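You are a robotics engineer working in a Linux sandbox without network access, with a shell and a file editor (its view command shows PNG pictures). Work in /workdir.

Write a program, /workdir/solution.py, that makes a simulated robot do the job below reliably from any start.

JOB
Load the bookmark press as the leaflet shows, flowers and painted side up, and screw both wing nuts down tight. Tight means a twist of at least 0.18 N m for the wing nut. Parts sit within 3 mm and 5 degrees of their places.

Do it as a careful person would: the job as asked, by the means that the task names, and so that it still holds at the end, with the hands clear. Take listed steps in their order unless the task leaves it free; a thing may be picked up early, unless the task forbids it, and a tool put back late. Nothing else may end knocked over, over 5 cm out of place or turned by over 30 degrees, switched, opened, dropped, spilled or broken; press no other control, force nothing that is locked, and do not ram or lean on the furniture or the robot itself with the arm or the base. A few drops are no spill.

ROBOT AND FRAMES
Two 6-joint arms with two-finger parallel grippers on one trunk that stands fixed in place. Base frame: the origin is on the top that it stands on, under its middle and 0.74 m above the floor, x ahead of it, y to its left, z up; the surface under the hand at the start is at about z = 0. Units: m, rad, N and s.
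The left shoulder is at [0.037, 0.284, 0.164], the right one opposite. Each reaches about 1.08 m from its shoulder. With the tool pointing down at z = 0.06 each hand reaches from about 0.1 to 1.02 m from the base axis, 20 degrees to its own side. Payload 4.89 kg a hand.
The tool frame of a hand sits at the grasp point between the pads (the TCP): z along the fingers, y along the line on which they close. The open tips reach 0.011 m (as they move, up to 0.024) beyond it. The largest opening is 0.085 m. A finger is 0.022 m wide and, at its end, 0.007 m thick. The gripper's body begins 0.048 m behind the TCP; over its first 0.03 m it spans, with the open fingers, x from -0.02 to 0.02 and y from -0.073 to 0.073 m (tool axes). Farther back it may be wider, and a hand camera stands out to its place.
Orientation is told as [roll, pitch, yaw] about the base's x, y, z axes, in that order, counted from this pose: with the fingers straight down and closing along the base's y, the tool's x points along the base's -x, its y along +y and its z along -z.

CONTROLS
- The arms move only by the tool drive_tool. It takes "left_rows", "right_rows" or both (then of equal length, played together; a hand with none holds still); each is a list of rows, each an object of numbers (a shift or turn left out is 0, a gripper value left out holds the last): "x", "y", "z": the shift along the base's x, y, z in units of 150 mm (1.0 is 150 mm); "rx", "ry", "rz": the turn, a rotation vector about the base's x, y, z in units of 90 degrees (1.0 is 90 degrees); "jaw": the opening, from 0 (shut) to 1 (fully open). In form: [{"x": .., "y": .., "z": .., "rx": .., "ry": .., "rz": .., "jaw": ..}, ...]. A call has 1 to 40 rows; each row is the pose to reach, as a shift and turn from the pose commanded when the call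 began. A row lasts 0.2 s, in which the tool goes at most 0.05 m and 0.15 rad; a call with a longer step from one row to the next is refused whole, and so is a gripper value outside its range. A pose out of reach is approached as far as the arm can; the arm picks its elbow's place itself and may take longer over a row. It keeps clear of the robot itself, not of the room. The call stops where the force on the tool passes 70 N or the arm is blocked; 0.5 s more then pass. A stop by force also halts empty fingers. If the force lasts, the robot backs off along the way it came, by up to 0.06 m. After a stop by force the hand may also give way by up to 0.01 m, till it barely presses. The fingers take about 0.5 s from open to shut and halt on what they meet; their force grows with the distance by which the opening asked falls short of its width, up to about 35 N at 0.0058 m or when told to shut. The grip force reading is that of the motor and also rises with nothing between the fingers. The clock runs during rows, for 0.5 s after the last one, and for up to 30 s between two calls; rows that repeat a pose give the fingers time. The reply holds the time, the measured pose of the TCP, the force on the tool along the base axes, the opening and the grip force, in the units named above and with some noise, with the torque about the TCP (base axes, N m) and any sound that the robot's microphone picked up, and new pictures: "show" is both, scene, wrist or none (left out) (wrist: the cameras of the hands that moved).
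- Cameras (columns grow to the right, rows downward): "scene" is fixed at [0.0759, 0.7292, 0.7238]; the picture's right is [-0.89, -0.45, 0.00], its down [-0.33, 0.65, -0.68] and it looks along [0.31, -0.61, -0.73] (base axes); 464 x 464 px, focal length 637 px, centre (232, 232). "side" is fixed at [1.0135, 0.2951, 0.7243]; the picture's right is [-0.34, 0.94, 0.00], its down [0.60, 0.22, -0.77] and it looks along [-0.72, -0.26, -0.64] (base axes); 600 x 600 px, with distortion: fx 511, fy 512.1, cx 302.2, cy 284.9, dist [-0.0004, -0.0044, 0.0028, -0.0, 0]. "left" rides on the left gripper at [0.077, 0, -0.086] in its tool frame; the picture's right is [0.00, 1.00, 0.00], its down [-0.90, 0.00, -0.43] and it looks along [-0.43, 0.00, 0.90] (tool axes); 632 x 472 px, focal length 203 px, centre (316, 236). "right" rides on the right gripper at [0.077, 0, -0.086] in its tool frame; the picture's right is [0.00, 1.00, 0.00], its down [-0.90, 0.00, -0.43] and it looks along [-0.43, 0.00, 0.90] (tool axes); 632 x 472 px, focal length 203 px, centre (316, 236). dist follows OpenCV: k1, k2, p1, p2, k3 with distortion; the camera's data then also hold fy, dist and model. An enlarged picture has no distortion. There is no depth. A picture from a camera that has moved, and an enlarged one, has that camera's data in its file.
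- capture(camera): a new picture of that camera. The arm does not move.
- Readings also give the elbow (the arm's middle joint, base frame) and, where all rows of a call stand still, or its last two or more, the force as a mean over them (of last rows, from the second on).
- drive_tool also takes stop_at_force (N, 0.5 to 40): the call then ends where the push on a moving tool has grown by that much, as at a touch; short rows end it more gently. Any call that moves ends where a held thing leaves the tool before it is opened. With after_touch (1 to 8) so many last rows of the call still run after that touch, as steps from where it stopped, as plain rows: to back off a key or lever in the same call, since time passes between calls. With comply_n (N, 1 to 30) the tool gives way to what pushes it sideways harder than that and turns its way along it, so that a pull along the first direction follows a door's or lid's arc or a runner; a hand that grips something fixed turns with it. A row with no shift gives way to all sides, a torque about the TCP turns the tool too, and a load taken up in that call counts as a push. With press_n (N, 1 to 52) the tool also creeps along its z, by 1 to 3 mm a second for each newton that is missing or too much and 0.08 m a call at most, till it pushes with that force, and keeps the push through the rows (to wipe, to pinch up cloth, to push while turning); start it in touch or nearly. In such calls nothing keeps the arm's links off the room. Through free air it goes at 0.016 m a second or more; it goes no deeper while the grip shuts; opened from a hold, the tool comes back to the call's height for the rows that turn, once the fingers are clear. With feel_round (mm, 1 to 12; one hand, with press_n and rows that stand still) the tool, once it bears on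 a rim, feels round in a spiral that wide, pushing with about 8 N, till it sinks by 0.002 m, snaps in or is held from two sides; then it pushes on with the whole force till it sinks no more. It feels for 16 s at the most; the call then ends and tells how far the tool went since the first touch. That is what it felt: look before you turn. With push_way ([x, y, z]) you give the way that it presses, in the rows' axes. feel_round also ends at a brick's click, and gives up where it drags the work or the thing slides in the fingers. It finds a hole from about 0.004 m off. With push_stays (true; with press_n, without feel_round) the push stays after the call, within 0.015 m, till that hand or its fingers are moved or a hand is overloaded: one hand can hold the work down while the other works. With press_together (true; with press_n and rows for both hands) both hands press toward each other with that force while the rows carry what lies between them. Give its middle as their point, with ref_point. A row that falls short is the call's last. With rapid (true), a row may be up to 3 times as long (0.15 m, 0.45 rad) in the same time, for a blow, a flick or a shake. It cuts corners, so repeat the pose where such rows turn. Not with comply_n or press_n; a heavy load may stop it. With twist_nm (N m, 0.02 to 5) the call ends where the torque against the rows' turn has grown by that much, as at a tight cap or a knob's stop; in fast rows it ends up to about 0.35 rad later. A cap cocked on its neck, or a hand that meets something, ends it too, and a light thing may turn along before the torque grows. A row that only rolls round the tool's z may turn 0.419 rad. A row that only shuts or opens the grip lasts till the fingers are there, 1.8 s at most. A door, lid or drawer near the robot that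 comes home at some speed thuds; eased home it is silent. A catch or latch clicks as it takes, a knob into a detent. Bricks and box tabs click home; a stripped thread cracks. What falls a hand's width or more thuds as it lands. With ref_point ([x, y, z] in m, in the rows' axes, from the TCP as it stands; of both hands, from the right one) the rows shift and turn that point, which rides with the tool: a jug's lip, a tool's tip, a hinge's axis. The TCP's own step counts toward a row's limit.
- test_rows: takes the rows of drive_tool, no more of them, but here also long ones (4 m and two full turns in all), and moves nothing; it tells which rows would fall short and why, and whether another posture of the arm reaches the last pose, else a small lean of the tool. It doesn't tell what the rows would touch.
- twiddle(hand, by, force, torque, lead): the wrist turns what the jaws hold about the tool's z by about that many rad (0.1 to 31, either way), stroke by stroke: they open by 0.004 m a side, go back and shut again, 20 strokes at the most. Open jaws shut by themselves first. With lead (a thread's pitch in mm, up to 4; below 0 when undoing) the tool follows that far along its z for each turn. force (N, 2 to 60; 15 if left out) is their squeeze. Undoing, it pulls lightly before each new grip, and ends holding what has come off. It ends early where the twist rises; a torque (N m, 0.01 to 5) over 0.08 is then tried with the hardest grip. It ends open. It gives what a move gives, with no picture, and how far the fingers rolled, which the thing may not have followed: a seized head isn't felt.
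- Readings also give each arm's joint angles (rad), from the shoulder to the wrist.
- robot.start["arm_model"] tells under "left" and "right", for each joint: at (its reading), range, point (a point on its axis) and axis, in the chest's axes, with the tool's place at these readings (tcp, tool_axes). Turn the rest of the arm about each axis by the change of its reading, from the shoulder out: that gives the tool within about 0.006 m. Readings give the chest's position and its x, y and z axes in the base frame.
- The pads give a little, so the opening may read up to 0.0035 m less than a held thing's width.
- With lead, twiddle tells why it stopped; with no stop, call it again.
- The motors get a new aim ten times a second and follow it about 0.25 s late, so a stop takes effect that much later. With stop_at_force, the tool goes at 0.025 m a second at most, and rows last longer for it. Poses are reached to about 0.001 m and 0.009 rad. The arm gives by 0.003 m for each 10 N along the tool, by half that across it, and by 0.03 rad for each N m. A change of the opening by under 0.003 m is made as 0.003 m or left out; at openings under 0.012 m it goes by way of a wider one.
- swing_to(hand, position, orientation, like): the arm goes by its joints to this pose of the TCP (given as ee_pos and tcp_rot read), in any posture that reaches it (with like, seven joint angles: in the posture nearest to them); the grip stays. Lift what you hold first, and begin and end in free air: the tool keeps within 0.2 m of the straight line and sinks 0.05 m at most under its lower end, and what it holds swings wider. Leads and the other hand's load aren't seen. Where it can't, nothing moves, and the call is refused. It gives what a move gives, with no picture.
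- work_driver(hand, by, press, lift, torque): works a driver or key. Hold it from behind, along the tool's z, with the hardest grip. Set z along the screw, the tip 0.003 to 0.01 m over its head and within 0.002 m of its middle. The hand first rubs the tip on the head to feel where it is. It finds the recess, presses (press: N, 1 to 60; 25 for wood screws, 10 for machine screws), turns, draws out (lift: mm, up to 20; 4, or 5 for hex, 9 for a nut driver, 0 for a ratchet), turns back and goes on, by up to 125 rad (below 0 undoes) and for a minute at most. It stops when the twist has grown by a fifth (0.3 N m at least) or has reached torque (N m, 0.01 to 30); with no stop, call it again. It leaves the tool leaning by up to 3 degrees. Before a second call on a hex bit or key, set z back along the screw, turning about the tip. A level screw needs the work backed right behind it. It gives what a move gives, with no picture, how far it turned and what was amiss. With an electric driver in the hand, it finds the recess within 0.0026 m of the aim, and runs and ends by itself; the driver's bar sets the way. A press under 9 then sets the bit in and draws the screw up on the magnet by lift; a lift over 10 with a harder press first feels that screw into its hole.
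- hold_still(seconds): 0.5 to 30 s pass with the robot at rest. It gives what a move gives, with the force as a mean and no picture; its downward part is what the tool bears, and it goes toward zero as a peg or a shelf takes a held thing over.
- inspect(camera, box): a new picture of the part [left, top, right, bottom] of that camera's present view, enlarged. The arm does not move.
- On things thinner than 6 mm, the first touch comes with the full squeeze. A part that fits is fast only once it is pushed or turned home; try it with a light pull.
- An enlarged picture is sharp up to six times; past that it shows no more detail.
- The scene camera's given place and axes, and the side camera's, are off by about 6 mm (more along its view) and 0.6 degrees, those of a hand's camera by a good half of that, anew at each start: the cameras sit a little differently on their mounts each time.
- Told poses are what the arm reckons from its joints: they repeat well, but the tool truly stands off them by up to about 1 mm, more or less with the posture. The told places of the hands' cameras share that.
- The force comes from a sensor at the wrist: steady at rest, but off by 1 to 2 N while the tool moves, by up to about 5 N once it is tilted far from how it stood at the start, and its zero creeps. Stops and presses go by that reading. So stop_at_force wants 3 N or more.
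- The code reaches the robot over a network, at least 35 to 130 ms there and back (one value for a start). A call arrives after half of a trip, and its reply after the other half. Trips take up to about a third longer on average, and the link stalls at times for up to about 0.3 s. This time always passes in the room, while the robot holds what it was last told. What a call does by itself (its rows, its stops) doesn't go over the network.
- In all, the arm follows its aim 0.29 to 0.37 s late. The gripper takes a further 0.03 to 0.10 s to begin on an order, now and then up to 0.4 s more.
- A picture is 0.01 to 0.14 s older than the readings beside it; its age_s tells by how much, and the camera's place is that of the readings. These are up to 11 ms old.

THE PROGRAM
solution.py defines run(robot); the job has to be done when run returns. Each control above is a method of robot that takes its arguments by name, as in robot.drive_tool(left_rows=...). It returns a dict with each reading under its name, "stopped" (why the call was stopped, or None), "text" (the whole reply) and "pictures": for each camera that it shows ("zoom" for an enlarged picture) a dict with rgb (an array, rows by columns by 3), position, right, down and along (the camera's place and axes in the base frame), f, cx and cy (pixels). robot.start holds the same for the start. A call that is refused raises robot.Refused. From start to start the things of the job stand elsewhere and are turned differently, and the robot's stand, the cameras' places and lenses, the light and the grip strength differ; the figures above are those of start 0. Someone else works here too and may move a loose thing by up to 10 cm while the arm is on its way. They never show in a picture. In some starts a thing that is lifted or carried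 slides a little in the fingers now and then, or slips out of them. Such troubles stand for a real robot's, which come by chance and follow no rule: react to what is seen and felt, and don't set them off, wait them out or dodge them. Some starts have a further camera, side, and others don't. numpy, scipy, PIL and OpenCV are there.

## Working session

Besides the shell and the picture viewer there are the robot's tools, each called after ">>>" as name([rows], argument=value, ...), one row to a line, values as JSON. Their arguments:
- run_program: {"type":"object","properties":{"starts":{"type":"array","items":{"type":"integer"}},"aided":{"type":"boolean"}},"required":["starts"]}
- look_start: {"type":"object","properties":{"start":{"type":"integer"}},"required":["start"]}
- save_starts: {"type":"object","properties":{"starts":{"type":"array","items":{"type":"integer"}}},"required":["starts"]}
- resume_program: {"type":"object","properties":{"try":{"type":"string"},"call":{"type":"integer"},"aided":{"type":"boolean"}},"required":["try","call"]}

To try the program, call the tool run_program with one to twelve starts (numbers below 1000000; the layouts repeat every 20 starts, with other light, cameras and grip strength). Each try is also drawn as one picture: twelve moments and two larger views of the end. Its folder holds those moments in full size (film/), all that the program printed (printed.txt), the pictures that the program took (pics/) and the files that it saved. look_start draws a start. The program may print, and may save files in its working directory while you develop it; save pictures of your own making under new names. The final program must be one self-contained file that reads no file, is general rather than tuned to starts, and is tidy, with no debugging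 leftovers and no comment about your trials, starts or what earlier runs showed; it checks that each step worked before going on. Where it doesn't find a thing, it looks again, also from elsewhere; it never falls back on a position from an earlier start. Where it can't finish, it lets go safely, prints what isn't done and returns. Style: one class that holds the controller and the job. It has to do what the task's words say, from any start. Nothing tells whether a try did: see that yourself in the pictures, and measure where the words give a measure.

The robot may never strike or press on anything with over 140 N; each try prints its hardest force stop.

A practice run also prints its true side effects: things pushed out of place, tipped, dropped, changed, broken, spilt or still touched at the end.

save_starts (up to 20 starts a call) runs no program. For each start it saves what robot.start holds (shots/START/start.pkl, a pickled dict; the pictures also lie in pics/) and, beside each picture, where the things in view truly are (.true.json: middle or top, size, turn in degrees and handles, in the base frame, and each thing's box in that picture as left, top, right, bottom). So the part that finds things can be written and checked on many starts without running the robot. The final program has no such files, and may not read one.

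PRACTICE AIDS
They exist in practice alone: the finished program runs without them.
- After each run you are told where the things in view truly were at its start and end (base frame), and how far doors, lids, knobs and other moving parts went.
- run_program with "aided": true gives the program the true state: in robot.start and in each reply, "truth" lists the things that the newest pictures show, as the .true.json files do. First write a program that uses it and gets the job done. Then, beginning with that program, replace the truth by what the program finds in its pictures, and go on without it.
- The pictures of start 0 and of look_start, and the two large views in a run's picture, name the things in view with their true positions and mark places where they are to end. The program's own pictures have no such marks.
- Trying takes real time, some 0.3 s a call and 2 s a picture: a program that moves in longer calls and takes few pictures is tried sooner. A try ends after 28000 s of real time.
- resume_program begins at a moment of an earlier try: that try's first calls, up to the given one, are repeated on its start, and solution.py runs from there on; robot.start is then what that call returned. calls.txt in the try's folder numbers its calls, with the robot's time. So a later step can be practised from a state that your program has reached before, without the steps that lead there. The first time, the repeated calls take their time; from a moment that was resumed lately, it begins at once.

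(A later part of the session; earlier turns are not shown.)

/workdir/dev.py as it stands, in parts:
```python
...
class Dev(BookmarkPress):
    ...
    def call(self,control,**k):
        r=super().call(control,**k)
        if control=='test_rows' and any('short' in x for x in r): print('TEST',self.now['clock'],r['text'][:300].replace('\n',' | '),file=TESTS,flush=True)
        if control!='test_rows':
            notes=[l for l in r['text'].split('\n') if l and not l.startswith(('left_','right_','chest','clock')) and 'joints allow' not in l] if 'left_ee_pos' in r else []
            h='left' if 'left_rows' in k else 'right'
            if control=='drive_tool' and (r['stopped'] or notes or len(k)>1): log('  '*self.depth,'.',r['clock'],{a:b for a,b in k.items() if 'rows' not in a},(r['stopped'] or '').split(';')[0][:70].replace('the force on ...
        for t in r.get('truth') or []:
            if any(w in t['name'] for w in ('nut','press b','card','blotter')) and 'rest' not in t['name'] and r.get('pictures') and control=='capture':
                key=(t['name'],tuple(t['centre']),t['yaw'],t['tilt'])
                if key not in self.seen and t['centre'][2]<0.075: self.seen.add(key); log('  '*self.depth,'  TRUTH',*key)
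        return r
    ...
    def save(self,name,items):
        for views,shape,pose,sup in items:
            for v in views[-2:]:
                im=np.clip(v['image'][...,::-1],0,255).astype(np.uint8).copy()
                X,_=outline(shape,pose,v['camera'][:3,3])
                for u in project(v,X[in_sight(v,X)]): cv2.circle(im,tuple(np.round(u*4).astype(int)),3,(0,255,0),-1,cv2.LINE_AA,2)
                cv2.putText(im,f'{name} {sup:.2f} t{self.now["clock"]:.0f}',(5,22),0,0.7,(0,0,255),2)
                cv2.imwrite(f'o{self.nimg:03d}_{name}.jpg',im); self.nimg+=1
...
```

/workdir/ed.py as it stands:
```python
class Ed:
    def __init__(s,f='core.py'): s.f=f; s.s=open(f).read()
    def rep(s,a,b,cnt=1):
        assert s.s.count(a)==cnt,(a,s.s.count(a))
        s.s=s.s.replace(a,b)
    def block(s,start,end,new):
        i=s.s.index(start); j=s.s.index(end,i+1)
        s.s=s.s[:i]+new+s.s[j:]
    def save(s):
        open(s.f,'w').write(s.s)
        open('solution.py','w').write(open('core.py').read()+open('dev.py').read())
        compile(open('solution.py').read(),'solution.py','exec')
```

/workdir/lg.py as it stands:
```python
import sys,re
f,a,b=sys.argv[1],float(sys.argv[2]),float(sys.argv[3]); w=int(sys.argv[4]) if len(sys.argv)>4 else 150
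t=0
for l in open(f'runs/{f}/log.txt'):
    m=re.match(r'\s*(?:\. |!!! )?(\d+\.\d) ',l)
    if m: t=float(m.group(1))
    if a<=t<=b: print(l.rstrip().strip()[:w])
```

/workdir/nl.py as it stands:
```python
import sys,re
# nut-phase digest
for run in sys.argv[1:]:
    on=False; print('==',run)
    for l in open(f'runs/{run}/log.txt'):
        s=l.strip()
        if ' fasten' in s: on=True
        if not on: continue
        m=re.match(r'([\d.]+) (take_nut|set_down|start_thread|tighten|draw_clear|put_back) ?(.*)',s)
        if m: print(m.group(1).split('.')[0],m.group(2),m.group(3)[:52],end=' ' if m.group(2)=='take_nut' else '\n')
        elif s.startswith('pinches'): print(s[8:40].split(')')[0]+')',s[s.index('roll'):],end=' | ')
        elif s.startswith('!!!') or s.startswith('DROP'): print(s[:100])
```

```bash
cd /workdir && python3 nl.py 037_start3 037_start8 037_start14 037_start16 037_start18 037_start15 | cut -c1-190 | uniq -f 2; grep -n "passe\|70 N\|blocked" runs/037_start3/log.txt runs/037_start14/log.txt | cut -c1-260
```

```text
== 037_start3
415 take_nut [168.8 272.5 15.9 h-18.2 t88.9] 20 [(34, 91) roll 21 | 439 set_down right [-5.5 -0.7 15.2 h-86.8 t80.5]
461 take_nut [376.8 -306.7 17.9 h159.8 t0.2] 36 [(-96, 180) roll 0 | 480 start_thread right [-0.3 -0.1 23.0 h90.2 t178.7]
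498 tighten 1
713 take_nut [163.1 -168.4 15.9 h-57.8 t89.5] 29 [(24, 111) roll -16 | 737 set_down left [-5.4 0.5 18.7 h-83.5 t108.4]
758 take_nut [327.7 419.3 18.0 h76.7 t1.0] 36 [(-96, 179) roll -1 | 775 start_thread left [-0.8 0.1 21.1 h90.7 t179.6]
796 tighten -1
950 tighten 1
== 037_start8
446 take_nut [360.9 3.9 6.9 h-10.1 t89.5] 33 [(16, 111) roll 1 | 463 set_down left [-6.1 0.1 19.1 h-90.2 t101.5]
486 take_nut [309.6 269.8 18.0 h91.0 t0.5] 36 [(-96, 179) roll 0 | !!! 493.6 take_nut the wing nut is no longer where it was
556 take_nut [196.8 -422.2 15.9 h-82.0 t89.5] 20 [(51, 91) roll -18 | !!! 584.3 take_nut the left hand does not hold its part
605 take_nut [218.4 -428.0 18.5 h167.7 t5.0] 627 set_down right [1.4 0.3 17.3 h178.4 t161.6]
651 take_nut [307.6 -480.6 18.0 h8.3 t0.5] 36 [(-96, 180) roll 0 | 668 start_thread right [0.2 -0.2 22.3 h90.1 t179.9]
689 tighten -1
895 take_nut [464.2 -281.1 11.0 h-84.8 t27.3] 24 [(20, 153) roll -16 | !!! 902.3 take_nut the wing nut is no longer where it was
983 take_nut [322.1 196.1 17.9 h57.0 t0.3] 36 [(-89, 180) roll 0 | 1001 start_thread left [-0.7 0.0 21.7 h90.6 t179.3]
1020 tighten 1
1171 tighten -1
== 037_start14
578 take_nut [119.4 -140.0 6.9 h67.0 t88.9] 36 [(17, 111) roll -1 | 597 set_down right [-2.2 0.1 19.8 h-90.7 t110.6]
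!!! 602.4 set_down stopped in row 19 (right hand): the held thing left the tool; the commanded pose 
665 take_nut [195.6 397.0 17.1 h27.5 t90.6] 6 [(91, 89) roll -26 | 689 set_down right [-6.2 -0.5 17.9 h-80.6 t87.9]
713 take_nut [324.6 -389.7 17.9 h77.9 t0.2] 36 [(-96, 180) roll 0 | 729 start_thread right [-0.9 0.1 21.8 h90.1 t179.3]
749 tighten -1
951 take_nut [184.3 -299.9 15.8 h-43.6 t89.7] 20 [(36, 90) roll 18 | 977 set_down right [-16.7 -0.3 13.4 h-78.6 t49.6]
!!! 979.8 set_down stopped in row 9 (right hand): the held thing left the tool; the commanded pose i
1047 take_nut [448.2 -184.8 9.1 h-2.1 t1.7] 0 [] roll -1) roll -1 | 1064 set_down right [1.0 0.1 14.4 h-178.3 t179.1]
1082 take_nut [321.4 -387.9 18.0 h-2.2 t0.5] 36 [(-96, 179) roll 0 | 1098 start_thread right [-0.3 0.1 22.1 h89.8 t179.5]
1119 tighten 1
1268 tighten -1
== 037_start16
434 take_nut [167.3 344.1 15.9 h-75.3 t89.1] 20 [(36, 91) roll 19 | 470 set_down left [-0.1 -2.8 22.7 h75.3 t60.0]
495 take_nut [309.4 467.6 16.8 h47.4 t91.2] 6 [(75, 89) roll 25 | 518 set_down right [-5.5 -0.6 16.7 h-86.9 t82.0]
542 take_nut [319.2 -264.4 18.0 h159.6 t0.6] 36 [(-96, 179) roll -1 | 557 start_thread right [0.0 -0.2 22.3 h89.2 t178.7]
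575 tighten 1
!!! 596.1 see_nut_on_bolt the wing nut is not seen on its bolt
599 tighten 1
799 take_nut [109.8 -110.2 15.8 h-51.9 t89.7] 22 [(36, 90) roll 22 | !!! 799.8 take_nut the right hand has no clear way
811 take_nut [110.2 -110.3 15.8 h-51.9 t89.5] 22 [(35, 91) roll 22 | !!! 811.8 take_nut the right hand has no clear way
823 take_nut [109.4 -109.9 15.8 h-51.8 t89.7] 20 [(37, 90) roll 21 | !!! 823.8 take_nut the right hand has no clear way
835 take_nut [109.6 -110.1 15.8 h-51.8 t89.7] 22 [(36, 90) roll 22 | !!! 835.8 take_nut the right hand has no clear way
847 take_nut [109.6 -110.1 15.7 h-51.8 t90.3] 22 [(37, 90) roll 22 | !!! 847.8 take_nut the right hand has no clear way
859 take_nut [109.2 -110.2 15.8 h-51.8 t89.5] 22 [(36, 91) roll 21 | !!! 859.8 take_nut the right hand has no clear way
871 take_nut [109.9 -110.2 15.7 h-51.7 t90.0] 22 [(37, 90) roll 22 | !!! 871.7 take_nut the right hand has no clear way
883 take_nut [109.9 -110.3 15.8 h-51.7 t89.8] 22 [(36, 90) roll 22 | !!! 883.6 take_nut the right hand has no clear way
895 take_nut [109.4 -110.0 15.7 h-51.9 t90.5] 22 [(37, 89) roll 22 | !!! 895.6 take_nut the right hand has no clear way
907 take_nut [109.3 -110.3 15.8 h-51.8 t89.6] 22 [(37, 90) roll 21 | !!! 907.4 take_nut the right hand has no clear way
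919 take_nut [109.9 -110.1 15.7 h-51.9 t90.1] 22 [(36, 90) roll 22 | !!! 919.2 take_nut the right hand has no clear way
931 take_nut [109.2 -110.3 15.7 h-52.1 t90.8] 20 [(38, 89) roll 22 | !!! 931.2 take_nut the right hand has no clear way
== 037_start18
405 take_nut [118.8 189.8 6.8 h160.2 t90.0] 0 [] roll -18) roll -18 | !!! 427.3 take_nut the left hand does not hold its part
446 take_nut [111.2 207.7 6.8 h64.7 t90.5] 0 [] roll -17) roll -17 | 465 set_down left [-5.5 -9.9 19.6 h140.1 t114.1]
485 take_nut [285.1 367.2 18.0 h140.4 t1.1] 36 [(-96, 179) roll -1 | 509 start_thread right [0.0 -0.1 22.3 h90.7 t178.8]
527 tighten 1
731 take_nut [114.4 -170.2 6.8 h121.2 t90.5] 36 [(16, 109) roll 0 | 747 set_down right [-1.8 -0.0 19.9 h-89.8 t109.7]
772 take_nut [328.0 -368.8 18.1 h89.5 t1.4] 36 [(-96, 179) roll 1 | 788 start_thread right [-0.5 -0.0 22.7 h89.8 t178.8]
806 tighten -1
962 tighten 1
== 037_start15
476 take_nut [423.0 473.2 7.1 h-22.2 t88.1] 16 [(67, 112) roll 1 | !!! 482.9 take_nut the wing nut is no longer where it was
546 take_nut [215.8 -339.2 16.0 h-9.7 t88.3] 24 [(46, 92) roll -18 | 571 set_down left [-6.2 0.1 15.4 h-88.9 t89.9]
!!! 575.2 set_down stopped in row 15 (left hand): the held thing left the tool; the commanded pose i
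645 take_nut [498.1 496.1 5.6 h-92.4 t116.9] 18 [(73, 73) roll -2 | 662 set_down left [0.0 -0.2 18.9 h-89.1 t72.3]
683 take_nut [355.6 414.1 15.8 h176.6 t90.2] 24 [(35, 90) roll -17 | 703 set_down left [-13.5 3.9 15.7 h-89.9 t89.4]
728 take_nut [364.1 410.4 18.0 h18.9 t0.5] 36 [(-96, 179) roll 0 | 744 start_thread left [0.5 0.1 21.9 h90.1 t179.3]
!!! 747.3 start_thread stopped in row 10 (left hand): the held thing left the tool; the commanded po
815 take_nut [355.1 302.4 18.0 h83.7 t0.8] 36 [(-96, 179) roll 0 | 832 start_thread left [-0.5 -0.0 23.1 h89.6 t179.5]
863 tighten 1
1093 take_nut [323.6 134.9 6.2 h-57.4 t116.6] 0 [] roll 5) roll 5 | 1110 set_down left [2.7 -1.8 17.1 h-64.3 t69.5]
1131 take_nut [357.4 420.4 14.4 h150.1 t118.2] 16 [(81, 82) roll 0 | 1152 set_down left [1.3 0.2 20.2 h-90.0 t82.5]
!!! 1157.0 set_down stopped in row 19 (left hand): the held thing left the tool; the commanded pose 
1170 take_nut [339.4 407.2 14.9 h-66.6 t111.5] 7 [(87, 79) roll -4 | !!! 1183.0 take_nut the fingers met something beside the wing nut
1194 take_nut [339.4 407.1 14.9 h-66.7 t112.1] 7 [(174, 68) roll -4 | !!! 1207.9 take_nut the fingers met something beside the wing nut
1219 take_nut [339.2 407.3 14.9 h-67.0 t112.1] !!! 1231.8 take_nut the fingers met something beside the wing nut
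1243 take_nut [339.4 407.3 14.8 h-66.8 t112.7] !!! 1260.6 take_nut the fingers met something beside the wing nut
1277 take_nut [339.1 407.4 14.8 h-67.6 t111.9] 12 [(280, 68) roll -1 | !!! 1289.5 take_nut the fingers met something beside the wing nut
1300 take_nut [339.3 407.3 14.8 h-67.4 t113.1] 7 [(319, 67) roll -1 | !!! 1313.8 take_nut the fingers met something beside the wing nut
1325 take_nut [339.4 407.3 14.7 h-67.3 t113.7] !!! 1342.8 take_nut the fingers met something beside the wing nut
1359 take_nut [339.1 407.0 14.7 h-67.5 t114.0] !!! 1374.2 take_nut the fingers met something beside the wing nut
1391 take_nut [339.3 407.2 14.7 h-67.4 t114.4] 7 [(438, 66) roll 0 | !!! 1403.5 take_nut the fingers met something beside the wing nut
1415 take_nut [339.3 407.1 14.7 h-67.9 t114.8] 9 [(478, 65) roll 0 | !!! 1428.6 take_nut the fingers met something beside the wing nut
1439 take_nut [339.3 407.3 14.6 h-67.9 t115.1] !!! 1452.6 take_nut the fingers met something beside the wing nut
runs/037_start3/log.txt:222:     . 437.5 {} row 1 (right hand): the force on the tool passed its limit  [0.1658, 0.2676, 0.033] 1.25 F [-0.3, -0.4, 0.3] Mz -0.01 w 0.0128 ['stops so far: 1, the hardest at 70 N']
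runs/037_start3/log.txt:223:     . 439.0 {}  [0.1656, 0.2678, 0.1203] 1.25 F [-0.9, -0.2, -0.5] Mz -0.02 w 0.0128 ['stops so far: 1, the hardest at 70 N']
runs/037_start3/log.txt:228:     . 444.4 {}  [0.3835, -0.3071, 0.0554] -0.008 F [-1.7, 2.3, -1.6] Mz 0.29 w 0.0128 ['stops so far: 1, the hardest at 70 N']
runs/037_start3/log.txt:229:     . 447.5 {'stop_at_force': 3} row 13 (right hand): F by as mu [0.3838, -0.3068, 0.0298] -0.007 F [-2.3, 2.5, -1.2] Mz 0.31 w 0.0128 ['stops so far: 1, the hardest at 70 N']
runs/037_start3/log.txt:230:     . 448.9 {}  [0.3837, -0.3068, 0.0299] 0.014 F [-2.8, 2.5, -0.6] Mz 0.3 w 0.042 ['stops so far: 1, the hardest at 70 N']
runs/037_start3/log.txt:231:     . 450.4 {}  [0.3836, -0.3068, 0.1204] 0.005 F [-2.2, 2.4, -1.9] Mz 0.27 w 0.042 ['stops so far: 1, the hardest at 70 N']
runs/037_start3/log.txt:234:       . 451.9 {}  [0.3837, -0.3068, 0.1203] 0.005 F [-2.2, 2.4, -1.9] Mz 0.28 w 0.0852 ['stops so far: 1, the hardest at 70 N']
runs/037_start3/log.txt:235:       . 456.3 {}  [0.3714, -0.3068, 0.1693] 0.962 F [-0.6, 0.0, -0.3] Mz 0.0 w 0.0852 ['stops so far: 1, the hardest at 70 N']
runs/037_start3/log.txt:237:       . 461.3 {}  [0.3718, -0.3062, 0.1702] -0.958 F [-0.8, -0.1, 0.0] Mz -0.01 w 0.0852 ['stops so far: 1, the hardest at 70 N']
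runs/037_start3/log.txt:243:     . 465.0 {}  [0.3718, -0.3063, 0.1702] -0.958 F [-0.8, 0.0, 0.0] Mz -0.02 w 0.0404 ['stops so far: 1, the hardest at 70 N']
runs/037_start3/log.txt:244:     . 469.6 {}  [0.3772, -0.3064, 0.082] 1.217 F [-0.7, -0.1, 0.5] Mz 0.0 w 0.0404 ['stops so far: 1, the hardest at 70 N']
runs/037_start3/log.txt:246:     . 470.9 {}  [0.3762, -0.3067, 0.0593] 1.215 F [-0.6, 0.0, 0.1] Mz 0.0 w 0.0404 ['stops so far: 1, the hardest at 70 N']
runs/037_start3/log.txt:247:     . 472.0 {}  [0.3766, -0.3077, 0.0581] 1.224 F [-0.4, 0.1, 0.2] Mz 0.0 w 0.0404 ['stops so far: 1, the hardest at 70 N']
runs/037_start3/log.txt:248:     . 473.1 {}  [0.3775, -0.3074, 0.0582] 1.215 F [-0.7, 0.1, 0.1] Mz 0.0 w 0.0404 ['stops so far: 1, the hardest at 70 N']
runs/037_start3/log.txt:249:     . 474.3 {}  [0.3761, -0.3066, 0.0581] 1.215 F [-1.0, -0.5, 0.0] Mz 0.01 w 0.0404 ['stops so far: 1, the hardest at 70 N']
runs/037_start3/log.txt:250:     . 477.4 {'stop_at_force': 3}  [0.3768, -0.3075, 0.0411] 1.224 F [-0.3, -0.1, 0.2] Mz 0.0 w 0.0404 ['stops so far: 1, the hardest at 70 N']
runs/037_start3/log.txt:251:     . 478.7 {}  [0.3768, -0.3075, 0.041] 1.224 F [-0.5, -0.2, 0.1] Mz 0.0 w 0.032 ['stops so far: 1, the hardest at 70 N']
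runs/037_start3/log.txt:252:     . 480.1 {}  [0.3764, -0.3081, 0.1201] 1.224 F [-0.8, 0.0, -0.4] Mz -0.03 w 0.032 ['stops so far: 1, the hardest at 70 N']
runs/037_start3/log.txt:258:     . 483.1 {}  [0.4067, -0.0092, 0.1295] 1.658 F [-0.6, -0.4, 0.3] Mz 0.0 w 0.032 ['stops so far: 1, the hardest at 70 N']
runs/037_start3/log.txt:262:     . 484.6 {}  [0.4067, -0.0099, 0.0985] 1.658 F [-0.6, 0.2, 0.5] Mz 0.01 w 0.032 ['stops so far: 1, the hardest at 70 N']
runs/037_start3/log.txt:263:     . 485.7 {}  [0.4076, -0.0095, 0.0998] 1.658 F [-0.8, 0.1, 0.3] Mz 0.0 w 0.032 ['stops so far: 1, the hardest at 70 N']
runs/037_start3/log.txt:264:     . 486.8 {}  [0.407, -0.0099, 0.0987] 1.658 F [-0.8, 0.0, 0.3] Mz 0.0 w 0.032 ['stops so far: 1, the hardest at 70 N']
runs/037_start3/log.txt:265:     . 488.0 {}  [0.4069, -0.0099, 0.0987] 1.658 F [-0.9, 0.2, 0.4] Mz 0.0 w 0.032 ['stops so far: 1, the hardest at 70 N']
runs/037_start3/log.txt:266:     . 491.0 {'stop_at_force': 3} row 12 (right hand): F by as mu [0.407, -0.0091, 0.0916] 1.659 F [-0.5, 0.0, 1.2] Mz 0.02 w 0.032 ['stops so far: 1, the hardest at 70 N']
runs/037_start3/log.txt:267:     . 494.9 {'press_n': 3, 'twist_nm': 0.12, 'ref_point': [-2.900804347057621e-05, 0.00021792274471187372, -0.023028362837410984]}  [0.4071, -0.0083, 0.0911] -1.482 F [-1.0, -0.1, 2.9] Mz 0.02 w 0.032 ['stops so far: 1, the hardest
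runs/037_start3/log.txt:268:     . 496.0 {}  [0.4071, -0.0083, 0.0911] -1.483 F [-0.8, 0.0, 0.4] Mz -0.04 w 0.032 ['stops so far: 1, the hardest at 70 N']
runs/037_start3/log.txt:269:     . 497.4 {}  [0.407, -0.0084, 0.091] -1.483 F [-0.9, -0.3, 0.3] Mz 0.01 w 0.0464 ['stops so far: 1, the hardest at 70 N']
runs/037_start3/log.txt:270:     . 498.5 {}  [0.4072, -0.0085, 0.1205] -1.483 F [-0.9, -0.1, -0.3] Mz -0.01 w 0.0464 ['stops so far: 1, the hardest at 70 N']
runs/037_start3/log.txt:274:         . 499.8 {}  [0.4072, -0.0085, 0.1204] -1.483 F [-0.9, -0.3, -0.5] Mz -0.01 w 0.0852 ['stops so far: 1, the hardest at 70 N']
runs/037_start3/log.txt:275:         . 501.8 {}  [0.4063, -0.0097, 0.1702] -0.966 F [-0.6, 0.3, -0.6] Mz -0.02 w 0.0852 ['stops so far: 1, the hardest at 70 N']
runs/037_start3/log.txt:283:         . 506.1 {}  [0.4064, -0.0097, 0.1698] 0.965 F [-0.8, 0.0, 0.2] Mz -0.01 w 0.0852 ['stops so far: 1, the hardest at 70 N']
runs/037_start3/log.txt:290:       . 509.2 {}  [0.4064, -0.0098, 0.1697] 0.965 F [-1.0, 0.2, 0.0] Mz -0.01 w 0.042 ['stops so far: 1, the hardest at 70 N']
runs/037_start3/log.txt:291:       . 512.0 {}  [0.4069, -0.0092, 0.1132] 0.077 F [-0.8, 0.0, 0.1] Mz 0.0 w 0.042 ['stops so far: 1, the hardest at 70 N']
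runs/037_start3/log.txt:292:       . 513.1 {}  [0.4075, -0.008, 0.1052] 0.07 F [-0.8, -0.1, 0.2] Mz 0.0 w 0.042 ['stops so far: 1, the hardest at 70 N']
runs/037_start3/log.txt:293:       . 514.3 {}  [0.4079, -0.0088, 0.1055] 0.078 F [-0.8, 0.0, -0.1] Mz -0.01 w 0.042 ['stops so far: 1, the hardest at 70 N']
runs/037_start3/log.txt:294:       . 515.4 {}  [0.4069, -0.0091, 0.1055] 0.07 F [-0.3, 0.0, 0.3] Mz 0.0 w 0.042 ['stops so far: 1, the hardest at 70 N']
runs/037_start3/log.txt:295:       . 516.5 {}  [0.4074, -0.008, 0.1052] 0.07 F [-0.5, -0.1, 0.5] Mz 0.0 w 0.042 ['stops so far: 1, the hardest at 70 N']
runs/037_start3/log.txt:296:       . 519.5 {'stop_at_force': 3}  [0.4078, -0.0087, 0.0935] 0.079 F [-0.9, -0.1, 0.7] Mz 0.01 w 0.042 ['stops so far: 1, the hardest at 70 N']
runs/037_start3/log.txt:297:       . 521.0 {}  [0.4078, -0.0087, 0.0934] 0.079 F [-0.7, -0.1, 0.0] Mz 0.04 w 0.0032 ['stops so far: 1, the hardest at 70 N']
runs/037_start3/log.txt:298:       . 523.0 {'twist_nm': 0.09}  [0.4073, -0.0091, 0.0932] -1.632 F [-1.1, -0.2, 0.5] Mz 0.03 w 0.0032 ['stops so far: 1, the hardest at 70 N']
runs/037_start3/log.txt:299:       . 524.5 {}  [0.4073, -0.0091, 0.0931] -1.632 F [-0.7, -0.2, 0.4] Mz 0.0 w 0.042 ['stops so far: 1, the hardest at 70 N']
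runs/037_start3/log.txt:300:       . 526.8 {}  [0.4077, -0.009, 0.093] 1.508 F [-0.7, -0.2, 0.1] Mz 0.02 w 0.042 ['stops so far: 1, the hardest at 70 N']
runs/037_start3/log.txt:301:       . 528.3 {}  [0.4076, -0.009, 0.093] 1.51 F [-1.3, -0.1, 0.3] Mz 0.03 w 0.0032 ['stops so far: 1, the hardest at 70 N']
runs/037_start3/log.txt:302:       . 531.3 {'twist_nm': 0.09}  [0.4076, -0.0091, 0.0925] -1.632 F [-0.7, 0.1, -0.1] Mz 0.03 w 0.0032 ['stops so far: 1, the hardest at 70 N']
runs/037_start3/log.txt:303:       . 532.8 {}  [0.4076, -0.0091, 0.0925] -1.632 F [-0.7, -0.2, 0.0] Mz 0.01 w 0.042 ['stops so far: 1, the hardest at 70 N']
runs/037_start3/log.txt:304:       . 535.2 {}  [0.4075, -0.0092, 0.0923] 1.51 F [-0.9, 0.0, 0.3] Mz 0.0 w 0.042 ['stops so far: 1, the hardest at 70 N']
< truncated lines 130-346 >
..., -0.02213569880777659]}  [0.3485, 0.0257, 0.0908] -1.487 F [-0.2, 0.7, 0.7] Mz 0.05 w 0.0319 ['stops so far: 1, the hardes
runs/037_start14/log.txt:413:     . 1118.0 {}  [0.3486, 0.0253, 0.0896] -1.487 F [-0.7, 0.7, 0.2] Mz 0.02 w 0.0456 ['stops so far: 1, the hardest at 70 N']
runs/037_start14/log.txt:414:     . 1119.1 {}  [0.3484, 0.0254, 0.1208] -1.487 F [-0.1, 0.7, -0.5] Mz 0.0 w 0.0456 ['stops so far: 1, the hardest at 70 N']
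runs/037_start14/log.txt:418:         . 1120.6 {}  [0.3484, 0.0254, 0.1209] -1.487 F [-0.1, 0.7, -0.9] Mz 0.0 w 0.0852 ['stops so far: 1, the hardest at 70 N']
runs/037_start14/log.txt:419:         . 1122.5 {}  [0.3474, 0.0249, 0.1698] -0.96 F [-0.6, 0.4, -0.8] Mz -0.01 w 0.0852 ['stops so far: 1, the hardest at 70 N']
runs/037_start14/log.txt:426:         . 1126.9 {}  [0.3476, 0.0242, 0.1697] 0.962 F [-0.5, 1.1, 0.0] Mz 0.01 w 0.0852 ['stops so far: 1, the hardest at 70 N']
runs/037_start14/log.txt:433:       . 1129.9 {}  [0.3476, 0.0242, 0.1697] 0.96 F [-0.7, 0.9, 0.2] Mz 0.01 w 0.042 ['stops so far: 1, the hardest at 70 N']
runs/037_start14/log.txt:434:       . 1132.7 {}  [0.3484, 0.0253, 0.1137] 0.08 F [-0.6, 0.7, 0.3] Mz 0.01 w 0.042 ['stops so far: 1, the hardest at 70 N']
runs/037_start14/log.txt:435:       . 1133.8 {}  [0.3484, 0.0254, 0.1065] 0.08 F [-0.2, 0.4, 0.6] Mz 0.02 w 0.042 ['stops so far: 1, the hardest at 70 N']
runs/037_start14/log.txt:436:       . 1134.9 {}  [0.3485, 0.0252, 0.1055] 0.089 F [-0.7, 0.5, 0.3] Mz 0.01 w 0.042 ['stops so far: 1, the hardest at 70 N']
runs/037_start14/log.txt:437:       . 1136.0 {}  [0.3486, 0.0252, 0.1054] 0.08 F [-0.2, 1.2, 0.2] Mz 0.02 w 0.042 ['stops so far: 1, the hardest at 70 N']
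runs/037_start14/log.txt:438:       . 1137.1 {}  [0.3485, 0.0254, 0.1063] 0.089 F [0.0, 0.8, 0.2] Mz 0.0 w 0.042 ['stops so far: 1, the hardest at 70 N']
runs/037_start14/log.txt:439:       . 1140.2 {'stop_at_force': 3}  [0.3488, 0.0247, 0.0933] 0.08 F [-0.6, 1.1, 0.3] Mz 0.02 w 0.042 ['stops so far: 1, the hardest at 70 N']
runs/037_start14/log.txt:440:       . 1141.8 {}  [0.349, 0.0247, 0.0934] 0.082 F [0.0, 0.5, 0.2] Mz 0.05 w 0.0031 ['stops so far: 1, the hardest at 70 N']
runs/037_start14/log.txt:441:       . 1143.7 {'twist_nm': 0.09}  [0.349, 0.0249, 0.0931] -1.632 F [-0.5, 0.7, 1.0] Mz 0.04 w 0.0031 ['stops so far: 1, the hardest at 70 N']
runs/037_start14/log.txt:442:       . 1145.2 {}  [0.349, 0.0249, 0.0931] -1.634 F [0.0, 0.4, 1.0] Mz 0.01 w 0.042 ['stops so far: 1, the hardest at 70 N']
runs/037_start14/log.txt:443:       . 1147.5 {}  [0.3489, 0.025, 0.093] 1.51 F [-0.9, 0.3, 0.1] Mz 0.02 w 0.042 ['stops so far: 1, the hardest at 70 N']
runs/037_start14/log.txt:444:       . 1149.0 {}  [0.349, 0.025, 0.0931] 1.51 F [0.2, 0.9, 0.3] Mz 0.05 w 0.0031 ['stops so far: 1, the hardest at 70 N']
runs/037_start14/log.txt:445:       . 1151.9 {'twist_nm': 0.09}  [0.3488, 0.025, 0.093] -1.639 F [-0.5, 0.7, 0.1] Mz 0.04 w 0.0031 ['stops so far: 1, the hardest at 70 N']
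runs/037_start14/log.txt:446:       . 1153.2 {}  [0.3488, 0.025, 0.0929] -1.639 F [-0.3, 1.1, 0.2] Mz 0.01 w 0.042 ['stops so far: 1, the hardest at 70 N']
runs/037_start14/log.txt:447:       . 1155.5 {}  [0.3488, 0.0251, 0.0929] 1.508 F [-0.4, 0.8, 0.4] Mz 0.01 w 0.042 ['stops so far: 1, the hardest at 70 N']
runs/037_start14/log.txt:448:       . 1157.0 {}  [0.3489, 0.0252, 0.0929] 1.508 F [0.0, 1.0, 0.7] Mz 0.01 w 0.0031 ['stops so far: 1, the hardest at 70 N']
runs/037_start14/log.txt:449:       . 1159.9 {'twist_nm': 0.09}  [0.3488, 0.025, 0.0922] -1.639 F [-0.5, 0.3, 0.0] Mz 0.04 w 0.0031 ['stops so far: 1, the hardest at 70 N']
runs/037_start14/log.txt:450:       . 1161.2 {}  [0.3488, 0.025, 0.0922] -1.639 F [-0.3, 0.4, 0.1] Mz 0.02 w 0.042 ['stops so far: 1, the hardest at 70 N']
runs/037_start14/log.txt:451:       . 1163.5 {}  [0.3487, 0.025, 0.092] 1.506 F [-0.3, 0.5, 0.2] Mz 0.01 w 0.042 ['stops so far: 1, the hardest at 70 N']
runs/037_start14/log.txt:452:       . 1165.0 {}  [0.3488, 0.0251, 0.0921] 1.506 F [0.1, 0.7, 0.5] Mz 0.02 w 0.0031 ['stops so far: 1, the hardest at 70 N']
runs/037_start14/log.txt:453:       . 1167.9 {'twist_nm': 0.09}  [0.3487, 0.0249, 0.0915] -1.632 F [-0.3, 0.0, 0.2] Mz 0.04 w 0.0031 ['stops so far: 1, the hardest at 70 N']
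runs/037_start14/log.txt:454:       . 1169.2 {}  [0.3488, 0.0249, 0.0914] -1.632 F [-0.2, 0.3, -0.1] Mz 0.01 w 0.042 ['stops so far: 1, the hardest at 70 N']
runs/037_start14/log.txt:455:       . 1171.5 {}  [0.3487, 0.025, 0.0913] 1.507 F [-0.3, 1.2, -0.2] Mz 0.02 w 0.042 ['stops so far: 1, the hardest at 70 N']
runs/037_start14/log.txt:456:       . 1172.8 {}  [0.3486, 0.0251, 0.0922] 1.505 F [-0.1, 0.9, 2.9] Mz 0.05 w 0.0031 ['stops so far: 1, the hardest at 70 N']
runs/037_start14/log.txt:457:       . 1175.7 {'twist_nm': 0.09}  [0.3485, 0.0251, 0.0917] -1.635 F [-0.3, 0.7, 0.3] Mz 0.03 w 0.0031 ['stops so far: 1, the hardest at 70 N']
runs/037_start14/log.txt:458:       . 1177.0 {}  [0.3485, 0.0251, 0.0917] -1.635 F [-0.2, 0.3, -0.1] Mz 0.01 w 0.042 ['stops so far: 1, the hardest at 70 N']
runs/037_start14/log.txt:459:       . 1179.5 {}  [0.3485, 0.0253, 0.0914] 1.513 F [0.2, 0.8, -0.4] Mz 0.0 w 0.042 ['stops so far: 1, the hardest at 70 N']
runs/037_start14/log.txt:460:       . 1181.0 {}  [0.3486, 0.0254, 0.0916] 1.511 F [-0.1, 1.0, 0.7] Mz -0.01 w 0.0031 ['stops so far: 1, the hardest at 70 N']
runs/037_start14/log.txt:461:       . 1185.1 {'twist_nm': 0.09}  [0.3485, 0.0252, 0.0911] -1.635 F [-0.5, 0.5, -0.3] Mz 0.03 w 0.0031 ['stops so far: 1, the hardest at 70 N']
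runs/037_start14/log.txt:462:       . 1186.6 {}  [0.3486, 0.0252, 0.0911] -1.635 F [-0.4, 0.5, 0.1] Mz 0.01 w 0.042 ['stops so far: 1, the hardest at 70 N']
runs/037_start14/log.txt:463:       . 1188.9 {}  [0.3485, 0.0252, 0.0909] 1.509 F [-0.3, 1.0, -0.1] Mz 0.01 w 0.042 ['stops so far: 1, the hardest at 70 N']
runs/037_start14/log.txt:464:       . 1190.4 {}  [0.3486, 0.0253, 0.091] 1.508 F [0.4, 1.3, 0.1] Mz 0.01 w 0.0031 ['stops so far: 1, the hardest at 70 N']
runs/037_start14/log.txt:465:       . 1194.5 {'twist_nm': 0.09}  [0.3485, 0.0253, 0.0906] -1.632 F [-0.1, 0.5, 0.4] Mz 0.04 w 0.0031 ['stops so far: 1, the hardest at 70 N']
runs/037_start14/log.txt:466:       . 1195.8 {}  [0.3485, 0.0253, 0.0905] -1.632 F [-0.2, 0.6, 0.4] Mz 0.01 w 0.042 ['stops so far: 1, the hardest at 70 N']
runs/037_start14/log.txt:467:       . 1198.1 {}  [0.3484, 0.0251, 0.0903] 1.508 F [-0.6, 0.2, -0.1] Mz 0.01 w 0.042 ['stops so far: 1, the hardest at 70 N']
runs/037_start14/log.txt:468:       . 1199.6 {}  [0.3486, 0.0252, 0.0904] 1.508 F [0.2, 0.9, 0.4] Mz 0.04 w 0.0031 ['stops so far: 1, the hardest at 70 N']
runs/037_start14/log.txt:469:       . 1205.7 {'twist_nm': 0.09}  [0.3488, 0.0247, 0.0899] -1.632 F [-0.3, 0.5, 0.0] Mz 0.04 w 0.0031 ['stops so far: 1, the hardest at 70 N']
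runs/037_start14/log.txt:470:       . 1207.0 {}  [0.3488, 0.0247, 0.0899] -1.634 F [-0.5, 0.4, -0.1] Mz 0.01 w 0.042 ['stops so far: 1, the hardest at 70 N']
runs/037_start14/log.txt:471:       . 1209.3 {}  [0.3487, 0.0247, 0.0896] 1.504 F [-0.5, 0.6, -0.1] Mz 0.01 w 0.042 ['stops so far: 1, the hardest at 70 N']
runs/037_start14/log.txt:472:       . 1210.6 {}  [0.3486, 0.0248, 0.0896] 1.503 F [-0.5, 0.7, 0.3] Mz 0.01 w 0.0031 ['stops so far: 1, the hardest at 70 N']
runs/037_start14/log.txt:473:       . 1216.7 {'twist_nm': 0.09}  [0.3482, 0.0246, 0.0892] -1.628 F [-0.6, 1.0, 0.0] Mz 0.04 w 0.0031 ['stops so far: 1, the hardest at 70 N']
runs/037_start14/log.txt:474:       . 1218.0 {}  [0.3497, 0.0247, 0.0891] -1.628 F [-0.8, 0.5, 0.2] Mz 0.0 w 0.042 ['stops so far: 1, the hardest at 70 N']
runs/037_start14/log.txt:475:       . 1220.3 {}  [0.3486, 0.0245, 0.0895] 1.511 F [-0.6, 0.9, 0.3] Mz 0.01 w 0.042 ['stops so far: 1, the hardest at 70 N']
runs/037_start14/log.txt:476:       . 1221.6 {}  [0.3487, 0.0245, 0.0896] 1.511 F [-0.4, 0.5, 0.4] Mz -0.03 w 0.0031 ['stops so far: 1, the hardest at 70 N']
runs/037_start14/log.txt:477:       . 1229.3 {'twist_nm': 0.09}  [0.3486, 0.0245, 0.0891] -1.629 F [-0.3, 0.8, 0.1] Mz 0.04 w 0.0031 ['stops so far: 1, the hardest at 70 N']
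runs/037_start14/log.txt:478:       . 1230.8 {}  [0.3486, 0.0245, 0.089] -1.629 F [-0.2, 0.8, -0.2] Mz 0.01 w 0.042 ['stops so far: 1, the hardest at 70 N']
runs/037_start14/log.txt:479:       . 1233.2 {}  [0.3487, 0.0247, 0.0888] 1.511 F [-0.9, 0.7, -0.2] Mz 0.01 w 0.042 ['stops so far: 1, the hardest at 70 N']
runs/037_start14/log.txt:480:       . 1234.7 {}  [0.3488, 0.0247, 0.0888] 1.51 F [0.0, 0.9, 0.3] Mz -0.01 w 0.0031 ['stops so far: 1, the hardest at 70 N']
runs/037_start14/log.txt:481:       . 1240.8 {'twist_nm': 0.09}  [0.3487, 0.0247, 0.0883] -1.635 F [-0.4, 0.7, 0.3] Mz 0.04 w 0.0031 ['stops so far: 1, the hardest at 70 N']
runs/037_start14/log.txt:482:       . 1242.1 {}  [0.3487, 0.0247, 0.0883] -1.635 F [-0.4, 1.0, -0.1] Mz 0.01 w 0.042 ['stops so far: 1, the hardest at 70 N']
runs/037_start14/log.txt:483:       . 1244.4 {}  [0.3486, 0.0247, 0.0879] 1.508 F [-0.1, 0.6, 0.4] Mz 0.01 w 0.042 ['stops so far: 1, the hardest at 70 N']
runs/037_start14/log.txt:484:       . 1245.7 {}  [0.3487, 0.0248, 0.0879] 1.506 F [0.2, 1.0, 0.5] Mz 0.04 w 0.0031 ['stops so far: 1, the hardest at 70 N']
runs/037_start14/log.txt:485:       . 1249.9 {'twist_nm': 0.09} row 17 (right hand): the torque grew by the amount asked [0.3486, 0.0247, 0.0877] -0.29 F [-0.1, 0.6, 0.2] Mz -0.08 w 0.0031 ['stops so far: 1, the hardest at 70 N']
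runs/037_start14/log.txt:486:       . 1251.0 {'press_n': 25}  [0.3486, 0.0248, 0.0876] -0.382 F [-5.5, -4.7, 25.7] Mz 0.13 w 0.0031 ['stops so far: 1, the hardest at 70 N']
runs/037_start14/log.txt:487:       . 1252.1 {'press_n': 25}  [0.3486, 0.0248, 0.0876] -0.48 F [-4.7, -4.0, 23.1] Mz 0.19 w 0.0031 ['stops so far: 1, the hardest at 70 N']
runs/037_start14/log.txt:488:       . 1253.2 {'press_n': 25}  [0.3487, 0.0249, 0.0876] -0.581 F [-4.8, -4.8, 25.2] Mz 0.2 w 0.0031 ['stops so far: 1, the hardest at 70 N']
runs/037_start14/log.txt:489:       . 1254.3 {'press_n': 25}  [0.3487, 0.0249, 0.0876] -0.679 F [-4.6, -4.3, 23.0] Mz 0.24 w 0.0031 ['stops so far: 1, the hardest at 70 N']
runs/037_start14/log.txt:490:       . 1255.4 {'press_n': 25}  [0.3487, 0.025, 0.0875] -0.778 F [-4.6, -4.6, 22.2] Mz 0.3 w 0.0036 ['stops so far: 1, the hardest at 70 N']
runs/037_start14/log.txt:491:       . 1256.5 {'press_n': 25}  [0.3487, 0.025, 0.0875] -0.873 F [-4.5, -4.9, 25.8] Mz 0.34 w 0.0036 ['stops so far: 1, the hardest at 70 N']
runs/037_start14/log.txt:492:       . 1257.6 {'press_n': 25}  [0.3489, 0.0251, 0.0875] -0.974 F [-5.1, -5.1, 24.6] Mz 0.42 w 0.0036 ['stops so far: 1, the hardest at 70 N']
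runs/037_start14/log.txt:493:       . 1258.7 {}  [0.3488, 0.025, 0.0875] -0.979 F [1.8, 3.1, 4.2] Mz 0.29 w 0.0036 ['stops so far: 1, the hardest at 70 N']
runs/037_start14/log.txt:494:       . 1260.4 {}  [0.3488, 0.0249, 0.0874] -0.976 F [0.2, 0.4, -0.3] Mz 0.02 w 0.042 ['stops so far: 1, the hardest at 70 N']
runs/037_start14/log.txt:495:       . 1261.5 {}  [0.3477, 0.0235, 0.1184] -0.985 F [-0.3, 0.7, -0.7] Mz 0.0 w 0.042 ['stops so far: 1, the hardest at 70 N']
runs/037_start14/log.txt:498:         . 1262.8 {}  [0.3478, 0.0236, 0.1184] -0.984 F [0.1, 1.3, -0.7] Mz 0.0 w 0.0847 ['stops so far: 1, the hardest at 70 N']
runs/037_start14/log.txt:499:         . 1264.4 {}  [0.3483, 0.0249, 0.17] -0.967 F [-0.6, 0.2, -0.7] Mz -0.01 w 0.0847 ['stops so far: 1, the hardest at 70 N']
runs/037_start14/log.txt:509:         . 1268.7 {}  [0.3485, 0.0248, 0.1696] 0.964 F [-0.3, 0.7, 0.0] Mz 0.0 w 0.0847 ['stops so far: 1, the hardest at 70 N']
runs/037_start14/log.txt:517:       . 1271.5 {}  [0.3485, 0.0248, 0.1696] 0.964 F [-0.3, 0.7, 0.0] Mz 0.0 w 0.0847 ['stops so far: 1, the hardest at 70 N']
runs/037_start14/log.txt:518:       . 1273.2 {}  [0.2904, -0.0304, 0.1702] 0.963 F [0.2, 1.6, 0.0] Mz 0.0 w 0.0847 ['stops so far: 1, the hardest at 70 N']
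runs/037_start14/log.txt:519:       . 1277.6 {}  [0.2904, -0.0304, 0.1698] -0.96 F [0.1, 0.5, 0.1] Mz 0.0 w 0.0847 ['stops so far: 1, the hardest at 70 N']
runs/037_start14/log.txt:526:     . 1280.7 {}  [0.2904, -0.0304, 0.1699] -0.958 F [-0.1, 0.9, -0.1] Mz -0.01 w 0.0425 ['stops so far: 1, the hardest at 70 N']
runs/037_start14/log.txt:527:     . 1282.7 {}  [0.2026, -0.0309, 0.1082] -0.88 F [0.0, 0.9, 0.3] Mz 0.01 w 0.0425 ['stops so far: 1, the hardest at 70 N']
runs/037_start14/log.txt:528:     . 1283.8 {}  [0.2035, -0.0299, 0.1012] -0.871 F [-0.9, 0.6, 0.5] Mz 0.01 w 0.0425 ['stops so far: 1, the hardest at 70 N']
runs/037_start14/log.txt:529:     . 1284.9 {}  [0.2037, -0.0311, 0.1002] -0.871 F [-0.1, 1.0, 0.4] Mz 0.01 w 0.0425 ['stops so far: 1, the hardest at 70 N']
runs/037_start14/log.txt:530:     . 1286.0 {}  [0.2027, -0.0304, 0.1013] -0.879 F [-0.1, 0.5, 0.3] Mz 0.0 w 0.0425 ['stops so far: 1, the hardest at 70 N']
runs/037_start14/log.txt:531:     . 1287.1 {}  [0.2037, -0.0303, 0.1002] -0.871 F [-0.7, 0.5, 0.3] Mz 0.01 w 0.0425 ['stops so far: 1, the hardest at 70 N']
runs/037_start14/log.txt:532:     . 1290.0 {'stop_at_force': 3}  [0.2033, -0.0302, 0.089] -0.88 F [-0.2, 0.8, 0.0] Mz 0.02 w 0.0425 ['stops so far: 1, the hardest at 70 N']
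runs/037_start14/log.txt:533:     . 1291.3 {}  [0.2028, -0.0304, 0.0891] -0.88 F [-2.6, 0.1, 1.0] Mz 0.02 w 0.0031 ['stops so far: 1, the hardest at 70 N']
runs/037_start14/log.txt:534:     . 1292.4 {'press_n': 25}  [0.2026, -0.0305, 0.0888] -0.967 F [-5.3, -5.2, 25.2] Mz 0.39 w 0.0036 ['stops so far: 1, the hardest at 70 N']
runs/037_start14/log.txt:535:     . 1293.5 {}  [0.2027, -0.0307, 0.0888] -0.972 F [-1.6, 2.9, 3.0] Mz 0.25 w 0.0036 ['stops so far: 1, the hardest at 70 N']
runs/037_start14/log.txt:536:     . 1294.8 {}  [0.2022, -0.0319, 0.0879] -0.981 F [-0.3, 1.0, 0.0] Mz 0.02 w 0.042 ['stops so far: 1, the hardest at 70 N']
runs/037_start14/log.txt:537:     . 1295.9 {}  [0.2019, -0.0318, 0.1197] -0.981 F [0.1, 1.0, -0.3] Mz 0.0 w 0.042 ['stops so far: 1, the hardest at 70 N']
runs/037_start14/log.txt:540:       . 1297.2 {}  [0.2019, -0.0318, 0.1196] -0.981 F [0.3, 0.7, -0.3] Mz 0.0 w 0.0852 ['stops so far: 1, the hardest at 70 N']
runs/037_start14/log.txt:541:       . 1299.0 {}  [0.2903, -0.0311, 0.1704] -0.957 F [-0.9, 0.7, -0.3] Mz 0.0 w 0.0852 ['stops so far: 1, the hardest at 70 N']
runs/037_start14/log.txt:550:       . 1303.3 {}  [0.2899, -0.0311, 0.1701] 0.96 F [-0.8, 0.8, -0.1] Mz 0.0 w 0.0852 ['stops so far: 1, the hardest at 70 N']
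runs/037_start14/log.txt:555: . 1306.1 {}  [0.3802, 0.3302, 0.4506] 0.005 F [-0.4, 0.4, 0.6] Mz -0.02 w 0.0852 ['stops so far: 1, the hardest at 70 N']
runs/037_start14/log.txt:556: . 1307.2 {}  [0.2899, -0.0311, 0.1701] 0.958 F [-0.6, 0.8, -0.2] Mz 0.0 w 0.0852 ['stops so far: 1, the hardest at 70 N']
runs/037_start14/log.txt:557: . 1310.6 {}  [0.3798, -0.3295, 0.4501] 0.004 F [-0.8, 1.4, -1.1] Mz 0.01 w 0.0852 ['stops so far: 1, the hardest at 70 N']
```

```bash
cd /workdir && python3 - <<'E'
from ed import Ed
e=Ed('dev.py')
e.rep("l.startswith(('left_','right_','chest','clock'))","l.startswith(('left_','right_','chest','clock','stops so far'))")
e.save()
E
python3 lg.py 037_start3 415 440 210 | head -14; echo; grep -n -B6 -m1 "passed its limit" runs/037_start14/log.txt | cut -c1-210; echo; python3 lg.py 037_start8 556 628 200 | head -30
```

```text
415.3 take_nut [168.8 272.5 15.9 h-18.2 t88.9]
pinches 20 [(34, 91), (50, 101), (67, 91), (67, 91)] roll 21
-> best_nut  ([168.8 272.5 15.8 h-17.7 t89.4] 0.6522) [0.65, 0.65]
. 436.6 {'stop_at_force': 3} row 12 (right hand): F by as mu [0.1669, 0.2674, 0.0307] 1.25 F [-0.6, -0.4, 0.7] Mz -0.01 w 0.0404 []
. 437.5 {} row 1 (right hand): the force on the tool passed its limit  [0.1658, 0.2676, 0.033] 1.25 F [-0.3, -0.4, 0.3] Mz -0.01 w 0.0128 ['stops so far: 1, the hardest at 70 N']
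. 439.0 {}  [0.1656, 0.2678, 0.1203] 1.25 F [-0.9, -0.2, -0.5] Mz -0.02 w 0.0128 ['stops so far: 1, the hardest at 70 N']
-> best_nut  ([168.4 272.6 105.1 h-21.6 t99.4] 0.4797) [0.48, 0.46, 0.41, 0.41]
-> see_held_nut  [-5.5 -0.7 15.2 h-86.8 t80.5] [0.48, 0.46, 0.41, 0.41]
-> take_nut  (right [-5.5 -0.7 15.2 h-86.8 t80.5])
439.0 set_down right [-5.5 -0.7 15.2 h-86.8 t80.5]

361-     -> examine  [448.2 -184.8 9.4 h-2.1 t1.7]  
362-   -> find_nut  [448.2 -184.8 9.1 h-2.1 t1.7]  
363-   1047.5 take_nut [448.2 -184.8 9.1 h-2.1 t1.7]
364-     pinches 0 [] roll -1
365-     -> best_nut  ([448.5 -184.8 9.0 h-2.3 t1.9] 0.5355) [0.54, 0.53, 0.34] 
366-     . 1062.0 {'stop_at_force': 3} row 13 (right hand): F by as mu [0.4487, -0.185, 0.0228] -0.004 F [-0.4, 0.4, 1.0] Mz 0.02 w 0.0403 []
367:     . 1062.9 {} row 1 (right hand): the force on the tool passed its limit  [0.4486, -0.1851, 0.0244] -0.004 F [-0.6, 0.7, 0.0] Mz 0.02 w 0.0139 ['stops so far: 1, the hardest at 70 N']

556.3 take_nut [196.8 -422.2 15.9 h-82.0 t89.5]
pinches 20 [(51, 91), (116, 101), (136, 91), (143, 91)] roll -18
-> best_nut  ([196.3 -422.4 16.1 h-81.9 t89.2] 0.6707) [0.67, 0.67]
. 583.0 {'stop_at_force': 3} row 13 (left hand): F by as muc [0.1879, -0.4234, 0.0334] -3.0 F [-0.5, 1.0, 0.9] Mz 0.06 w 0.04 []
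!!! 584.3 take_nut the left hand does not hold its part
588.8 fasten
588.8 find_nut
588.8 examine [ 0.1969 -0.4226  0.017 ] ((0 0) (180 0) (30 0) (30 -19) (30 19) (30 -40))
TRUTH wing nut (0.219, -0.428, 0.018) 172.0 0
-> best_nut  ([218.4 -428.0 18.2 h167.7 t5.0] 0.4374) [0.44, 0.38, 0.36, 0.35]
-> examine  [218.4 -428.0 18.2 h167.7 t5.0]
-> find_nut  [218.4 -428.0 18.5 h167.7 t5.0]
605.4 take_nut [218.4 -428.0 18.5 h167.7 t5.0]
-> best_nut  ([218.6 -428.0 18.3 h167.2 t5.0] 0.4588) [0.46, 0.46]
. 624.6 {'stop_at_force': 3} row 11 (right hand): F by as mu [0.2234, -0.4278, 0.0348] 2.871 F [0.5, 1.0, 2.3] Mz 0.05 w 0.0405 []
-> best_nut  ([219.5 -427.9 101.7 h167.0 t4.6] 0.5305) [0.53, 0.52, 0.51, 0.45]
-> see_held_nut  [1.4 0.3 17.3 h178.4 t161.6] [0.53, 0.52, 0.51, 0.45]
-> take_nut  (right [1.4 0.3 17.3 h178.4 t161.6])
627.7 set_down right [1.4 0.3 17.3 h178.4 t161.6]
```

```bash
cd /workdir && grep "TEST 799" runs/037_start16/tests.txt | cut -c1-230 | tail -8; grep -c "TEST 799" runs/037_start16/tests.txt; python3 lg.py 037_start16 575 600 170 | head -30
```

```text
0
575.8 tighten 1
575.8 see_nut_on_bolt 1
575.8 examine [0.3563 0.0629 0.066 ] ((0 0))
TRUTH corrugated card (0.294, 0.111, 0.022) -37.0 0
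TRUTH corrugated card (0.294, 0.111, 0.04) -37.0 0
TRUTH wing nut (0.356, 0.064, 0.068) -175.0 0
-> best_nut  ([356.3 64.4 67.4 h5.2 t0.3] 0.5508) [0.55, 0.55, 0.55, 0.55]
-> examine  [356.3 64.4 67.4 h5.2 t0.3]
-> see_press  True [0.6, 0.6, 0.6, 0.6] [263.9 133.2 0.0 h-36.7 t0.0]
588.0 examine [0.3265 0.0867 0.066 ] ((0 0))
-> best_nut  ([368.6 88.9 -9.5 h143.3 t0.7] 0.2494) [0.25, 0.23, 0.23, 0.23]
-> see_press  False [0.39, 0.39, 0.27, 0.27] [263.9 133.2 0.0 h-36.7 t0.0]
-> see_bolt  None [0.4, 0.25, 0.19]
!!! 596.1 see_nut_on_bolt the wing nut is not seen on its bolt
599.9 fasten
599.9 tighten 1
599.9 see_nut_on_bolt 1
599.9 examine [0.3265 0.0867 0.066 ] ((0 0))
-> best_nut  ([333.7 77.5 58.7 h132.6 t2.0] 0.2507) [0.25, 0.24, 0.23, 0.23]
-> see_press  True [0.61, 0.61, 0.5, 0.5] [294.5 110.5 0.0 h-36.8 t0.0]
```

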